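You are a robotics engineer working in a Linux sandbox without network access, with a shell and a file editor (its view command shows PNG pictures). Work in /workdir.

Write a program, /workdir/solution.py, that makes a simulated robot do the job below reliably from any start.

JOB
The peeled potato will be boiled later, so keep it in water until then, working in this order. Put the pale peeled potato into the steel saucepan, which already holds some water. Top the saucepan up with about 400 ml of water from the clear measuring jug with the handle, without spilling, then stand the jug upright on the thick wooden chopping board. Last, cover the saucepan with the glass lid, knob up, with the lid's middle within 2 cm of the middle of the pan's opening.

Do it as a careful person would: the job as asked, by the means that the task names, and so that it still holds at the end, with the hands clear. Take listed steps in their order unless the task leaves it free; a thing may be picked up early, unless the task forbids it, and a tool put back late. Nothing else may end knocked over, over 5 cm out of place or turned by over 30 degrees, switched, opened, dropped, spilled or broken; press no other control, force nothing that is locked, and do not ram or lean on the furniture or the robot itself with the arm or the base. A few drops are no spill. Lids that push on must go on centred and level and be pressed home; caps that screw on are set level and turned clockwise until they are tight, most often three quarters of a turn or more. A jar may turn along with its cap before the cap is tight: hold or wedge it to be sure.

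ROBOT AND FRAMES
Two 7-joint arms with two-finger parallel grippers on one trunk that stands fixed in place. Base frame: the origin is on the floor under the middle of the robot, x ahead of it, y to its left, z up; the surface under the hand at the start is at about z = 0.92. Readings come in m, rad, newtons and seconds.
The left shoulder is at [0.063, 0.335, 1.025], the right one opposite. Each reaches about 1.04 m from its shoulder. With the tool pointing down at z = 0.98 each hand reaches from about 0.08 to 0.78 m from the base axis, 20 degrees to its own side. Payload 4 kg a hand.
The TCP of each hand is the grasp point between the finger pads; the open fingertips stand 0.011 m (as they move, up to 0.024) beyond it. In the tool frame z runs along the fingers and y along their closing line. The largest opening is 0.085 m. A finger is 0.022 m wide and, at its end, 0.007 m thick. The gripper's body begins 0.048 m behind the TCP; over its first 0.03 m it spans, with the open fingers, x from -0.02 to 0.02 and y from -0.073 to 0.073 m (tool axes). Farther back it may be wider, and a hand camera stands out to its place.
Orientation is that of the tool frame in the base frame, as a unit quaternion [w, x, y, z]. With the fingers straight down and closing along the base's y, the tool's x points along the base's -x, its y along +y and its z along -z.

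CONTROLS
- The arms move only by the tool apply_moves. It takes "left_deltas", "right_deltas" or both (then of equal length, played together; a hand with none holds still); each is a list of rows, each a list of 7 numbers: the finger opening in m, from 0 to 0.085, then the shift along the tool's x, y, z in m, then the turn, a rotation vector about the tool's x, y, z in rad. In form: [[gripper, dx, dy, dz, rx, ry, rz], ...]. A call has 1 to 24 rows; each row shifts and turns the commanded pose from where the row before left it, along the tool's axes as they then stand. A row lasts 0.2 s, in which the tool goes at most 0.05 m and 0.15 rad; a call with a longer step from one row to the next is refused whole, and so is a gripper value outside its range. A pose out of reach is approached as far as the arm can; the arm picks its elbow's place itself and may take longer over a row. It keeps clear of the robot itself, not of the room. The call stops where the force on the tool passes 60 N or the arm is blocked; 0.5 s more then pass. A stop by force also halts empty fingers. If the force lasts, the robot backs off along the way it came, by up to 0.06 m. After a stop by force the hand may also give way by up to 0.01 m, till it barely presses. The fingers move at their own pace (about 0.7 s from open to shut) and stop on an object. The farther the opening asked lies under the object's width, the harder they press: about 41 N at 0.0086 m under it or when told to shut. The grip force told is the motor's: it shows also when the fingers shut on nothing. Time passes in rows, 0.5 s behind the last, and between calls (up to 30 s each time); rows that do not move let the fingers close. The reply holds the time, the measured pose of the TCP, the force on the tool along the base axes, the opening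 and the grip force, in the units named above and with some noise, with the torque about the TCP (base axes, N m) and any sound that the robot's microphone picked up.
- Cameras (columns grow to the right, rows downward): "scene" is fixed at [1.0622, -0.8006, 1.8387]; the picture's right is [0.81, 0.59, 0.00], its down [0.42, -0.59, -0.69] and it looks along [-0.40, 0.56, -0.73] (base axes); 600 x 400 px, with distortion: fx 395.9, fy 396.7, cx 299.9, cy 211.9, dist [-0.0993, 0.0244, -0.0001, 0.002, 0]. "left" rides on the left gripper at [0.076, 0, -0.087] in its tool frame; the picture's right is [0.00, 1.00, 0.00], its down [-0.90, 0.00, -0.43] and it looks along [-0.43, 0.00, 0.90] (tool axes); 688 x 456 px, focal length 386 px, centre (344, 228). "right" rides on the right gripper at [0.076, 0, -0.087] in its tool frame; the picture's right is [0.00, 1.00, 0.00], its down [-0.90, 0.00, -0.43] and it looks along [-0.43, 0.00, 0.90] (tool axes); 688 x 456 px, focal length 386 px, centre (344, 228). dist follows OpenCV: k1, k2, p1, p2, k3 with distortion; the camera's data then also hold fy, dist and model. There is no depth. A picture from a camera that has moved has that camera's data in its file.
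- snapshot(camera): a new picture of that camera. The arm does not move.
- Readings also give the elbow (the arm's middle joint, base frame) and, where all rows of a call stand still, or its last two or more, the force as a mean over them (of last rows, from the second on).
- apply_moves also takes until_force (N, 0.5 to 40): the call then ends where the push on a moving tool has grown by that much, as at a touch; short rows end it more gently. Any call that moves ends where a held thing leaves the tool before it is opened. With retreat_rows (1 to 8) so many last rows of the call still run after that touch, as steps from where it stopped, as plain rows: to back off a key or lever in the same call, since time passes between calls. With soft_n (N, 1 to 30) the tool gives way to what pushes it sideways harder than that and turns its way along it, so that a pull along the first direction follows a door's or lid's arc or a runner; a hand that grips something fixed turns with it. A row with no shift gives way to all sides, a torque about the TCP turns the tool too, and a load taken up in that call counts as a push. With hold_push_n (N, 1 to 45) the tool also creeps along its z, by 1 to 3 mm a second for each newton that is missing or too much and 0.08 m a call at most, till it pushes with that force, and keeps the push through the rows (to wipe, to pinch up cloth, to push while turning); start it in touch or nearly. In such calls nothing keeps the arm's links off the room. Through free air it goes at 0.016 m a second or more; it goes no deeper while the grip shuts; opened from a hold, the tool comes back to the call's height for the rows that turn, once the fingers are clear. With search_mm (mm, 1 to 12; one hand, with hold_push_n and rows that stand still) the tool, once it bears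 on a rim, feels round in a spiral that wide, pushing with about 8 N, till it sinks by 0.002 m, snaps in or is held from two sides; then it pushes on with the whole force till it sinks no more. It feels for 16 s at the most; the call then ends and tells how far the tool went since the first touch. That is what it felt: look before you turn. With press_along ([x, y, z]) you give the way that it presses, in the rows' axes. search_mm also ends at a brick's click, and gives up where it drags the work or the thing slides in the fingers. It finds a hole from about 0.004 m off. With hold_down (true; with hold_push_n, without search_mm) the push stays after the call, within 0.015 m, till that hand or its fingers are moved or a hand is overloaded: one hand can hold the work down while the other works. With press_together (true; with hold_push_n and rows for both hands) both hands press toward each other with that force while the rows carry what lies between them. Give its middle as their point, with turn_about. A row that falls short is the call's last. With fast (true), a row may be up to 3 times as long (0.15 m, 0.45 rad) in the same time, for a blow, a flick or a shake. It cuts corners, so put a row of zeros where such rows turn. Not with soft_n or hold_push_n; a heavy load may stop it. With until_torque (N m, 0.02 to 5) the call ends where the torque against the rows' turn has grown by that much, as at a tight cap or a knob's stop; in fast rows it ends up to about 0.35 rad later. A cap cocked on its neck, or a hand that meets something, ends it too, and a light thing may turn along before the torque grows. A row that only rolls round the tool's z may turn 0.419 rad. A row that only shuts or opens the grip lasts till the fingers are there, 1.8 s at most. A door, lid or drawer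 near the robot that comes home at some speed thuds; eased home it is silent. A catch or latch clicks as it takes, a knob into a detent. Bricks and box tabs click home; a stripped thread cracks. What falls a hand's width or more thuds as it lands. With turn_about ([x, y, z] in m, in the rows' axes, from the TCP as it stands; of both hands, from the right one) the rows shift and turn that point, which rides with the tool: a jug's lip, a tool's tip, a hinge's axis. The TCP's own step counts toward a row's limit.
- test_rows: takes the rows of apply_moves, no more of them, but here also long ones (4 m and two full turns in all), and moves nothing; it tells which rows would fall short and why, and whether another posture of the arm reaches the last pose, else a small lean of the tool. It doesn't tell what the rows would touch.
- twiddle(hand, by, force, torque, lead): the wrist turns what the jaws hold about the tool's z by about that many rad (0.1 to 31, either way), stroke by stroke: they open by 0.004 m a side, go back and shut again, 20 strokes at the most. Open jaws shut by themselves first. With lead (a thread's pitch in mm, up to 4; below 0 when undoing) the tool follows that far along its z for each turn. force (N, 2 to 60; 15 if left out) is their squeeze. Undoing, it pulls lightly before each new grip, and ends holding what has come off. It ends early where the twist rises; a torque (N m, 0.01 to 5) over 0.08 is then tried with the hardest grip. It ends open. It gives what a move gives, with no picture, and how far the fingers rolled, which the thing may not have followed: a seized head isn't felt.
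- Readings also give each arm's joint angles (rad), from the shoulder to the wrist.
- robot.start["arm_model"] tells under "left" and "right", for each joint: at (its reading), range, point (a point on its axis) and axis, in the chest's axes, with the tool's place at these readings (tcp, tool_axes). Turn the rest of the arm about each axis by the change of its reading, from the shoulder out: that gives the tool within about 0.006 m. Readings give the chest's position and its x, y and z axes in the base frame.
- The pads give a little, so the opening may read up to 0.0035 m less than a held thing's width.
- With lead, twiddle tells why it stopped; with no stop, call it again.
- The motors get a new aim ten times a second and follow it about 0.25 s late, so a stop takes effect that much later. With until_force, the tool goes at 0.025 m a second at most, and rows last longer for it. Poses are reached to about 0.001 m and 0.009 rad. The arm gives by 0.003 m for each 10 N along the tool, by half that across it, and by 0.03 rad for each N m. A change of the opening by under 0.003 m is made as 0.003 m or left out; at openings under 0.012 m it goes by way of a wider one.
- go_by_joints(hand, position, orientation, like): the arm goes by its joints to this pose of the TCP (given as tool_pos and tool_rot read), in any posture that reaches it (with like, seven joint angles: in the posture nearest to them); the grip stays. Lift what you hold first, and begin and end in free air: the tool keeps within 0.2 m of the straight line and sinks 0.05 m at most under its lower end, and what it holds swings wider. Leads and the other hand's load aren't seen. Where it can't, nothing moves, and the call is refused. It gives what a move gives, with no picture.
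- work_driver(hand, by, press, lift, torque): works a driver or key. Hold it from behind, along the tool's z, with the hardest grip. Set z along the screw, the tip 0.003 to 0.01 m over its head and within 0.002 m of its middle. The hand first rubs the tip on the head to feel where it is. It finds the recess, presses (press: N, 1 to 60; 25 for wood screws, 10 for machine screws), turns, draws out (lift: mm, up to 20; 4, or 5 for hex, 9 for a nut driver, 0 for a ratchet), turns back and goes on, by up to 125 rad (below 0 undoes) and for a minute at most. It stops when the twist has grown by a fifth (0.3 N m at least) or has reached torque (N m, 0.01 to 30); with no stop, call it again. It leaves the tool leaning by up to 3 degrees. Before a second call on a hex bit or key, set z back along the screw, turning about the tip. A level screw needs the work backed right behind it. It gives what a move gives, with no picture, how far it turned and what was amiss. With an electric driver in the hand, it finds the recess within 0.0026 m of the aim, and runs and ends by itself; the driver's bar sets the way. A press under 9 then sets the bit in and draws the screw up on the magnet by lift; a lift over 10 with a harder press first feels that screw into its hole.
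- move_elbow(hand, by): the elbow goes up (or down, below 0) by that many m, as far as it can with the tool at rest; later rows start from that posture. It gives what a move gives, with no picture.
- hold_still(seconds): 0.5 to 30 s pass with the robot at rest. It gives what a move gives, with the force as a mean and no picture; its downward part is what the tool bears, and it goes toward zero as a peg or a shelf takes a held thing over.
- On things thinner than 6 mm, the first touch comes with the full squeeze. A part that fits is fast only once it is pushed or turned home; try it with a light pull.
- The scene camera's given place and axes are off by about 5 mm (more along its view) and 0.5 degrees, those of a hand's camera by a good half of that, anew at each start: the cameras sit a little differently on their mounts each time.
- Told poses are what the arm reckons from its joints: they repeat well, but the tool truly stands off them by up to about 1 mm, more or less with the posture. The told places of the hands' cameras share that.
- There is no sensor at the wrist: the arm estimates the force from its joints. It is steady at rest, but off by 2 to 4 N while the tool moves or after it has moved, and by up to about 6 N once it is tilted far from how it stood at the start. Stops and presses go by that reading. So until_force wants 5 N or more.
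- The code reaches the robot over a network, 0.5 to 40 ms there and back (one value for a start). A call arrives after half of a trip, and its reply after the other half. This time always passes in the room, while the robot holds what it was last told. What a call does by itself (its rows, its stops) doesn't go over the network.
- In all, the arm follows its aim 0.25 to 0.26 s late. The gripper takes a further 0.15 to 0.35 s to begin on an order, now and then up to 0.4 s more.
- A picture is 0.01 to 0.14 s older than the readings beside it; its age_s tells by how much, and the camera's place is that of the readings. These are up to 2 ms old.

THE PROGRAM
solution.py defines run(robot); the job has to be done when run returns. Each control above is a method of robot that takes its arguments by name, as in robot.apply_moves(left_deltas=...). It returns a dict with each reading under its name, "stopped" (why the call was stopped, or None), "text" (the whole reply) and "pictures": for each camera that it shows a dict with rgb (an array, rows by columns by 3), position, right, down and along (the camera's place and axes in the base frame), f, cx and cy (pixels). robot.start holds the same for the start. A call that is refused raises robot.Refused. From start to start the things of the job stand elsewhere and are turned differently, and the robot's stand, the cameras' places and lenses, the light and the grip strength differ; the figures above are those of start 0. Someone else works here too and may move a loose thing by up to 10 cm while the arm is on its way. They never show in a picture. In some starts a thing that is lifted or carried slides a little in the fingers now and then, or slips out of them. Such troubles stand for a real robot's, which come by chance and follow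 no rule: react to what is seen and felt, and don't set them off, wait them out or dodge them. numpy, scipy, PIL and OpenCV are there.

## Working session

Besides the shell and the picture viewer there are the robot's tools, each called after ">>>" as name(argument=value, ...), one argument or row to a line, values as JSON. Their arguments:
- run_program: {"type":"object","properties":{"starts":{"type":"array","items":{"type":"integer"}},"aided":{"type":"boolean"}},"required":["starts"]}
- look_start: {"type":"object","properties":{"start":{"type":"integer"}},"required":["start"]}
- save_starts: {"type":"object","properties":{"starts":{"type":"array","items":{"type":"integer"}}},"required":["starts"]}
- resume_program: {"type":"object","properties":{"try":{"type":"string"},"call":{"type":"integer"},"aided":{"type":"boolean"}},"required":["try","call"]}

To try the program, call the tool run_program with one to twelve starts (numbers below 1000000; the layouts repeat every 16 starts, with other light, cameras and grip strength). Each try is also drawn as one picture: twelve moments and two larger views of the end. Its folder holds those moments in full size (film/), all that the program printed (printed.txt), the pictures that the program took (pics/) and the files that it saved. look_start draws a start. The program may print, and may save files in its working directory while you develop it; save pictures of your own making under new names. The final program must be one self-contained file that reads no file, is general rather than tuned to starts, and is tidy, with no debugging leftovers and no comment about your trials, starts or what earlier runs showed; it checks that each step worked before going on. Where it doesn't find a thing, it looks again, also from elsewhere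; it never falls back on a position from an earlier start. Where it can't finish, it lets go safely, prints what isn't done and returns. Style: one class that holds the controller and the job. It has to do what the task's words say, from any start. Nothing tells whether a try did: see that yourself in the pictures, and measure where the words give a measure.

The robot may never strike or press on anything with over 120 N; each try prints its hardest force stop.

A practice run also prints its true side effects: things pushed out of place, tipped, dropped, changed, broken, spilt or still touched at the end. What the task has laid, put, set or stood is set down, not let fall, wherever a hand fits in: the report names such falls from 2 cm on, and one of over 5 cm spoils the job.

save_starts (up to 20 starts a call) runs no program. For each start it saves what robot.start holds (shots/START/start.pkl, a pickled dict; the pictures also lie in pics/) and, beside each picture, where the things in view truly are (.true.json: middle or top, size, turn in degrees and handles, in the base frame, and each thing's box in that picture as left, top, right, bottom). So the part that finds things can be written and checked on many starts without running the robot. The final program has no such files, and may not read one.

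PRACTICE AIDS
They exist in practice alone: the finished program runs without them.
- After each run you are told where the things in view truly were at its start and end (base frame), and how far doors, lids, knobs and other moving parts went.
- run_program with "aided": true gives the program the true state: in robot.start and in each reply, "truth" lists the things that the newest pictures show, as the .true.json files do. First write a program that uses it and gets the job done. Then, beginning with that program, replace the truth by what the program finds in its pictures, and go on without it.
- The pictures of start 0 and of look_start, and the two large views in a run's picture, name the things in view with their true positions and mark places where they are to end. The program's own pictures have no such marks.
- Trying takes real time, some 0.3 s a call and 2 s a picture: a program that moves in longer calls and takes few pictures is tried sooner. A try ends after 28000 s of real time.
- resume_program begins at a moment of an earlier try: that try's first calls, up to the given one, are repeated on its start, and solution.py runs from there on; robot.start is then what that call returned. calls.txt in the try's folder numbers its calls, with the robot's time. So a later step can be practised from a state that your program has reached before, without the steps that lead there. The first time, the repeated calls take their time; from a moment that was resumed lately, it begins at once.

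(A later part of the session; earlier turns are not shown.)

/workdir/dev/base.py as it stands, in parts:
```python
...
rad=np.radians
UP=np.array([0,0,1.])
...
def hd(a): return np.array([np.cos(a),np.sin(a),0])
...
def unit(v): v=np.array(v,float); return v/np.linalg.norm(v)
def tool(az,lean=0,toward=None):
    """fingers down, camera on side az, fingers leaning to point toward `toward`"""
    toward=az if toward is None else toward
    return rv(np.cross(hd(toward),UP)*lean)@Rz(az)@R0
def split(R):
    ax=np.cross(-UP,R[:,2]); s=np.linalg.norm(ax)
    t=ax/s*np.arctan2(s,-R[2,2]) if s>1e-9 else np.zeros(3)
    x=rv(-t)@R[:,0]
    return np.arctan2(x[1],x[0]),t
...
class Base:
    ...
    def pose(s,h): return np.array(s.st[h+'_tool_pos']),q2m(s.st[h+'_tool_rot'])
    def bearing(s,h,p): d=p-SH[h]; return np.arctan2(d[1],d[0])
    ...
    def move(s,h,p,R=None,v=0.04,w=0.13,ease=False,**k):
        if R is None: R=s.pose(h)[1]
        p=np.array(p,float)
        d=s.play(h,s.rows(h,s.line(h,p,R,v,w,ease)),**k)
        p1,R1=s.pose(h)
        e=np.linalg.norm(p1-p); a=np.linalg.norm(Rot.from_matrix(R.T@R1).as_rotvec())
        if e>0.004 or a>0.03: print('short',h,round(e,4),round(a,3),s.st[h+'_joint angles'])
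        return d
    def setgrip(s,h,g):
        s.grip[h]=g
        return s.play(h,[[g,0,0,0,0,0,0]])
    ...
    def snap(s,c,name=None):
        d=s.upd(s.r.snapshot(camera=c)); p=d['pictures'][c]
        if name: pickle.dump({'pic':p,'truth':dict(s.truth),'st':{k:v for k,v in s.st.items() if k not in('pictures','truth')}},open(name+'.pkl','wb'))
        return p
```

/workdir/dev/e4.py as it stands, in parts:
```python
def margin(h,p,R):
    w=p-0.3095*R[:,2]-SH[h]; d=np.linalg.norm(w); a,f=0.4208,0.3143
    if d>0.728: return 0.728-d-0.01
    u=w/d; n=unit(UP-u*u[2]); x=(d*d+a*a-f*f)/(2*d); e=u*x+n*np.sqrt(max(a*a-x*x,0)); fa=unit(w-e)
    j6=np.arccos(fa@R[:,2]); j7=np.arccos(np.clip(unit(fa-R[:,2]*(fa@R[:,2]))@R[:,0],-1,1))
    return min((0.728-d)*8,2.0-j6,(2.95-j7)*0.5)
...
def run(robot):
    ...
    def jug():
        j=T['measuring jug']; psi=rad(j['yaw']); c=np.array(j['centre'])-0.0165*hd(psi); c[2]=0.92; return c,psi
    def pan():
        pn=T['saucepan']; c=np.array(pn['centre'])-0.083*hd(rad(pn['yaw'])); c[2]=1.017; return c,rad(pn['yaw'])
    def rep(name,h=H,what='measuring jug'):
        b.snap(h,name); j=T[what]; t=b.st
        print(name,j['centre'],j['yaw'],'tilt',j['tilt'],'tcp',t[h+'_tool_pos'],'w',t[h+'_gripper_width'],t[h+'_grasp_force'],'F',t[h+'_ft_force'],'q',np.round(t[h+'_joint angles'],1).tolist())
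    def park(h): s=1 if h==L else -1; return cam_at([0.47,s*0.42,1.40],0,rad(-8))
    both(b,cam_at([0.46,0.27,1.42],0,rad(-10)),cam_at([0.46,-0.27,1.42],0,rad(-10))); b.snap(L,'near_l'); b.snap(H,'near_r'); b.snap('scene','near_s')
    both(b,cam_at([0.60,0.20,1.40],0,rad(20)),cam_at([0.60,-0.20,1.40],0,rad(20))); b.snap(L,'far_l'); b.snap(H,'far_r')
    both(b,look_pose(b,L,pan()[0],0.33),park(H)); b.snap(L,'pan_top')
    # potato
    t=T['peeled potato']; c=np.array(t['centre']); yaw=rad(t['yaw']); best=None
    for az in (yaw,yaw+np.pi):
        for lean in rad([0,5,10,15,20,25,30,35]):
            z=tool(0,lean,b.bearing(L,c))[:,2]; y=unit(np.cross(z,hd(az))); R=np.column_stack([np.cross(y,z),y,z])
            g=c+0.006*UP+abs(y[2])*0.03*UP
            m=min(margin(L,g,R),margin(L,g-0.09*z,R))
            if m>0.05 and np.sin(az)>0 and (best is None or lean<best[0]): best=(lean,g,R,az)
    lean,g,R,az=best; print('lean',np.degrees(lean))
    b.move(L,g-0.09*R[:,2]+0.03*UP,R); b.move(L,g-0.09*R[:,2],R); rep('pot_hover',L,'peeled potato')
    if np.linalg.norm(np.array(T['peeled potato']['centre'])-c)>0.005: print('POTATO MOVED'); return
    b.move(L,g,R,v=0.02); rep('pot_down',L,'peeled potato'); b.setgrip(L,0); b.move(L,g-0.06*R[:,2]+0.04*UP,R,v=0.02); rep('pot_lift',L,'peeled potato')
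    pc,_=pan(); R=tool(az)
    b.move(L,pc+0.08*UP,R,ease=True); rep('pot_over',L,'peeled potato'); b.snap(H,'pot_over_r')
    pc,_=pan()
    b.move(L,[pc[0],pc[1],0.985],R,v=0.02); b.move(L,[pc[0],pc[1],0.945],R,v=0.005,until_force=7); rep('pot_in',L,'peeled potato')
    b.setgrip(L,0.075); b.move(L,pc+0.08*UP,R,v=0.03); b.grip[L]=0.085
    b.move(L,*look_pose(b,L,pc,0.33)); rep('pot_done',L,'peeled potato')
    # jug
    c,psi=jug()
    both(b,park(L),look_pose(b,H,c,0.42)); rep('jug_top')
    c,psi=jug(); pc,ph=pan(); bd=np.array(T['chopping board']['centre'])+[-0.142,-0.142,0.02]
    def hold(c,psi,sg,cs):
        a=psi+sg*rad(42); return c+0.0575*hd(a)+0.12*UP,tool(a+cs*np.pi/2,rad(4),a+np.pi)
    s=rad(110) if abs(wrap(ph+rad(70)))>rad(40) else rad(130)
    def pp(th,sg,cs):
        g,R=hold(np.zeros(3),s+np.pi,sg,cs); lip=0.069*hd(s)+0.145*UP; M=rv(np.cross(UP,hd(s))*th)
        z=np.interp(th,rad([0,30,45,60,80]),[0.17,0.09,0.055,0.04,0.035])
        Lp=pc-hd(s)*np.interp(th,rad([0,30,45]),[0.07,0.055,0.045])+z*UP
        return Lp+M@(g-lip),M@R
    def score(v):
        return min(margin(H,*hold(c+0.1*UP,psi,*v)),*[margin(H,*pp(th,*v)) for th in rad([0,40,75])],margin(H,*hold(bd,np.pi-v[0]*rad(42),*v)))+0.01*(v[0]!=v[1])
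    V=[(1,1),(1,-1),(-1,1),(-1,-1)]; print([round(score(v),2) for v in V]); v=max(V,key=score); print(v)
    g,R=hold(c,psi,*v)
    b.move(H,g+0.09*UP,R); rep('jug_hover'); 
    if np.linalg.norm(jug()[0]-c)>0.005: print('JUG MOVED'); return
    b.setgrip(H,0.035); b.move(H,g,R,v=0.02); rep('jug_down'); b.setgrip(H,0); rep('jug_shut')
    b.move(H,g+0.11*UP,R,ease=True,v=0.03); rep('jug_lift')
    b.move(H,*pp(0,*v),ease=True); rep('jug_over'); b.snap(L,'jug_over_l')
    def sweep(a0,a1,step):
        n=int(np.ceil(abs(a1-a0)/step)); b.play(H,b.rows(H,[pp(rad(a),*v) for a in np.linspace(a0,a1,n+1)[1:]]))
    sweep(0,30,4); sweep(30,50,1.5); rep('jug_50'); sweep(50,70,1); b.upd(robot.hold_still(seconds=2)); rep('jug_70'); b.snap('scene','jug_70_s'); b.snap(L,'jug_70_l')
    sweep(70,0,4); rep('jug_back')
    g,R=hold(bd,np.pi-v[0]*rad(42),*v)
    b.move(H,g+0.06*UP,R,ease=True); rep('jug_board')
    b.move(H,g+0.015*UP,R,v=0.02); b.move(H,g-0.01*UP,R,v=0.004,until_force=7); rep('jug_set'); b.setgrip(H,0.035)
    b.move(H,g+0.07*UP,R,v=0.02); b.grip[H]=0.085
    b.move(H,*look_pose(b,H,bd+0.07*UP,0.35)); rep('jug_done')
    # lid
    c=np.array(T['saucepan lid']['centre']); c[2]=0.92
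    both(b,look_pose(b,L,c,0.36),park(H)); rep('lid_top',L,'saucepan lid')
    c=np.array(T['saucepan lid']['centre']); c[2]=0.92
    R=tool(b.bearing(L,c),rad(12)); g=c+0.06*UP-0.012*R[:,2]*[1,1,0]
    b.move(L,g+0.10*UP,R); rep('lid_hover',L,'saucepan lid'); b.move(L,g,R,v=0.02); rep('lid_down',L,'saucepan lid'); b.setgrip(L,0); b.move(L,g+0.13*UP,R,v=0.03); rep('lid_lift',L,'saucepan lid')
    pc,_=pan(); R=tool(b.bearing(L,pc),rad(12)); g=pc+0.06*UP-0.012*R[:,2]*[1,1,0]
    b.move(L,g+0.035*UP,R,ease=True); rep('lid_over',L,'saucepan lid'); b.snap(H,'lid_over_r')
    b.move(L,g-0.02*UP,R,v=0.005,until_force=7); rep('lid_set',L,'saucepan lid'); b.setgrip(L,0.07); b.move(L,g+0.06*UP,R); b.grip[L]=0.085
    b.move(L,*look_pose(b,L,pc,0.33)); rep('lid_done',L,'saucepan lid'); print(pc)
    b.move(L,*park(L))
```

View /tmp/m.png

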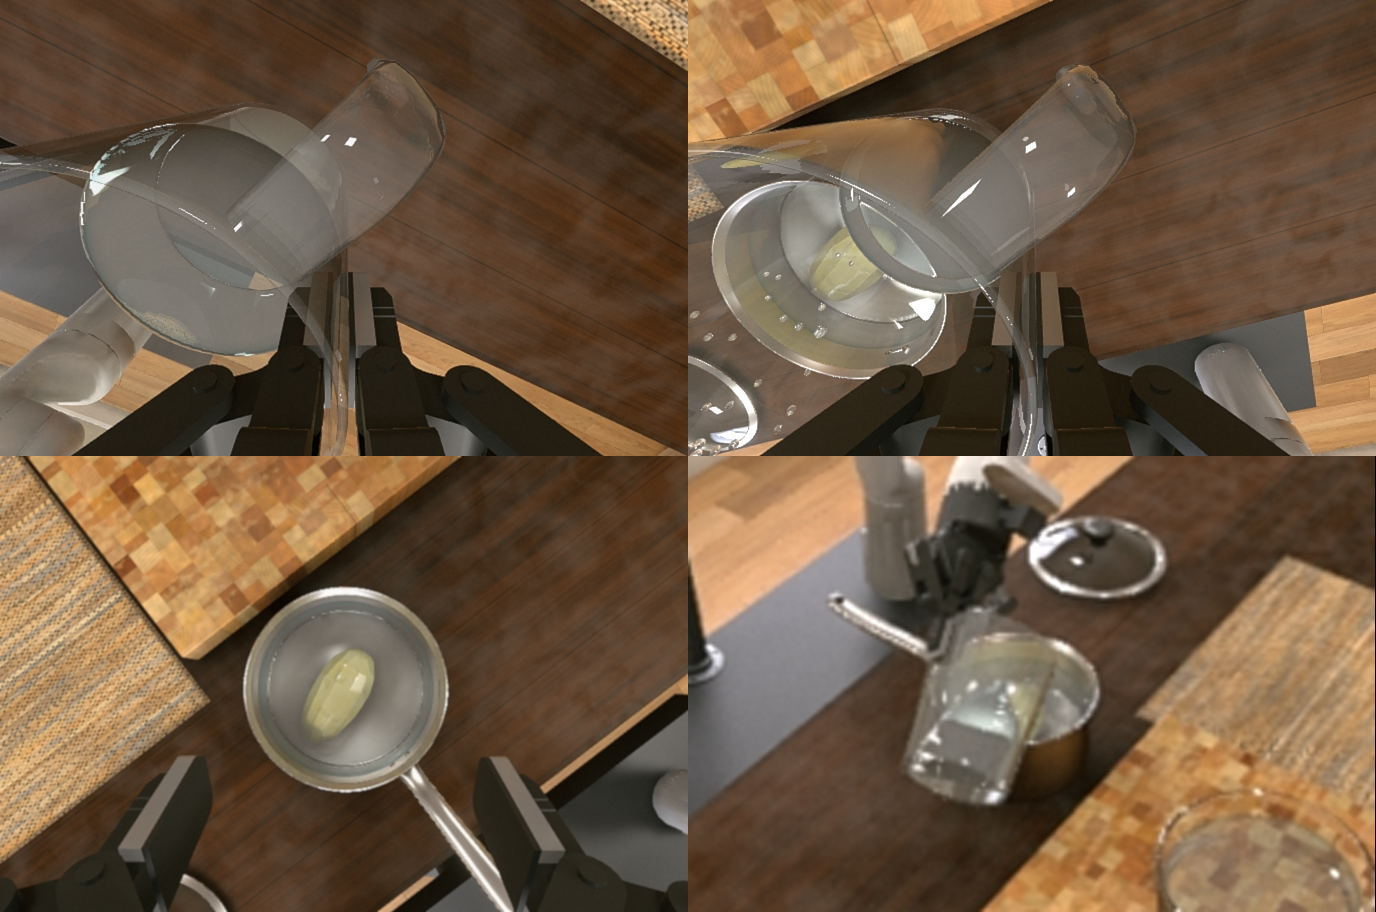

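```bash
cd /workdir; python3 - <<'E'
s=open('dev/e4.py').read()
a=s.index('    # potato'); z=s.index("    pc,_=pan(); R=tool(az)")
s=s[:a]+'''    def approach(h,what,tag,plan,steps,op):
        for k in range(4):
            c0=np.array(T[what]['centre']); g,R=plan()
            if k: b.move(h,b.pose(h)[0]+0.04*UP)
            for i,d in enumerate(steps):
                if i==len(steps)-1: b.setgrip(h,op)
                b.move(h,g-d*R[:,2],R,v=0.03 if i else 0.04,**({'until_force':8} if d==0 else {})); rep(f'{tag}_hover{k}{i}',h,what)
                if np.linalg.norm(np.array(T[what]['centre'])-c0)>0.005: print('MOVED',what,'at',d,np.array(T[what]['centre'])-c0); b.grip[h]=0.085; break
            else: return g,R
    def pplan():
        t=T['peeled potato']; c=np.array(t['centre']); yaw=rad(t['yaw']); best=None
        for az in (yaw,yaw+np.pi):
            for lean in rad([0,5,10,15,20,25,30,35,40]):
                z=tool(0,lean,b.bearing(L,c))[:,2]; y=unit(np.cross(z,hd(az))); R=np.column_stack([np.cross(y,z),y,z])
                g=c+0.003*UP+abs(y[2])*0.03*UP
                m=min(margin(L,g,R),margin(L,g-0.09*z,R))
                if m>0.05 and np.sin(az)>0 and (best is None or lean<best[0]): best=(lean,g,R,az)
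        return best[1:3]
    g,R=approach(L,'peeled potato','pot',pplan,[0.12,0.08,0.055,0],0.085); az=split(R)[0]
    b.setgrip(L,0); b.move(L,g-0.06*R[:,2]+0.04*UP,R,v=0.02); rep('pot_lift',L,'peeled potato')
'''+s[z:]
a=s.index("    V=[(1,1)"); z=s.index("    b.move(H,g+0.11*UP")
s=s[:a]+'''    V=[(1,1),(1,-1),(-1,1),(-1,-1)]; pick=[0]
    def jplan():
        nonlocal c,psi
        c,psi=jug(); print([round(float(score(v)),2) for v in V]); pick[0]=max(V,key=score); print(pick[0])
        return hold(c,psi,*pick[0])
    g,R=approach(H,'measuring jug','jug',jplan,[0.13,0.09,0.06,0],0.035); v=pick[0]; b.setgrip(H,0); rep('jug_shut')
'''+s[z:]
s=s.replace("+0.01*(v[0]!=v[1])","+0.05*(v[0]==v[1])")
a=s.index("    R=tool(b.bearing(L,c),rad(12))"); z=s.index("    pc,_=pan(); R=tool(b.bearing(L,pc)")
s=s[:a]+'''    def lplan():
        c=np.array(T['saucepan lid']['centre']); c[2]=0.92
        R=tool(b.bearing(L,c),rad(12)); return c+0.06*UP-0.012*R[:,2]*[1,1,0],R
    g,R=approach(L,'saucepan lid','lid',lplan,[0.11,0.07,0.035,0],0.085); b.setgrip(L,0); b.move(L,g+0.13*UP,R,v=0.03); rep('lid_lift',L,'saucepan lid')
'''+s[z:]
s=s.replace("b.snap(L,'jug_over_l')","").replace("; b.snap(L,'jug_70_l')","").replace("rep('jug_50'); ","").replace("b.snap(H,'pot_over_r')","").replace("b.snap(H,'lid_over_r')","")
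s=s.replace("    b.move(L,*park(L))","    b.move(L,*park(L)); print('END')")
open('dev/e5.py','w').write(s)
E
cat dev/base.py dev/e5.py > solution.py; python3 -m py_compile solution.py
```

```text
(no output)
```

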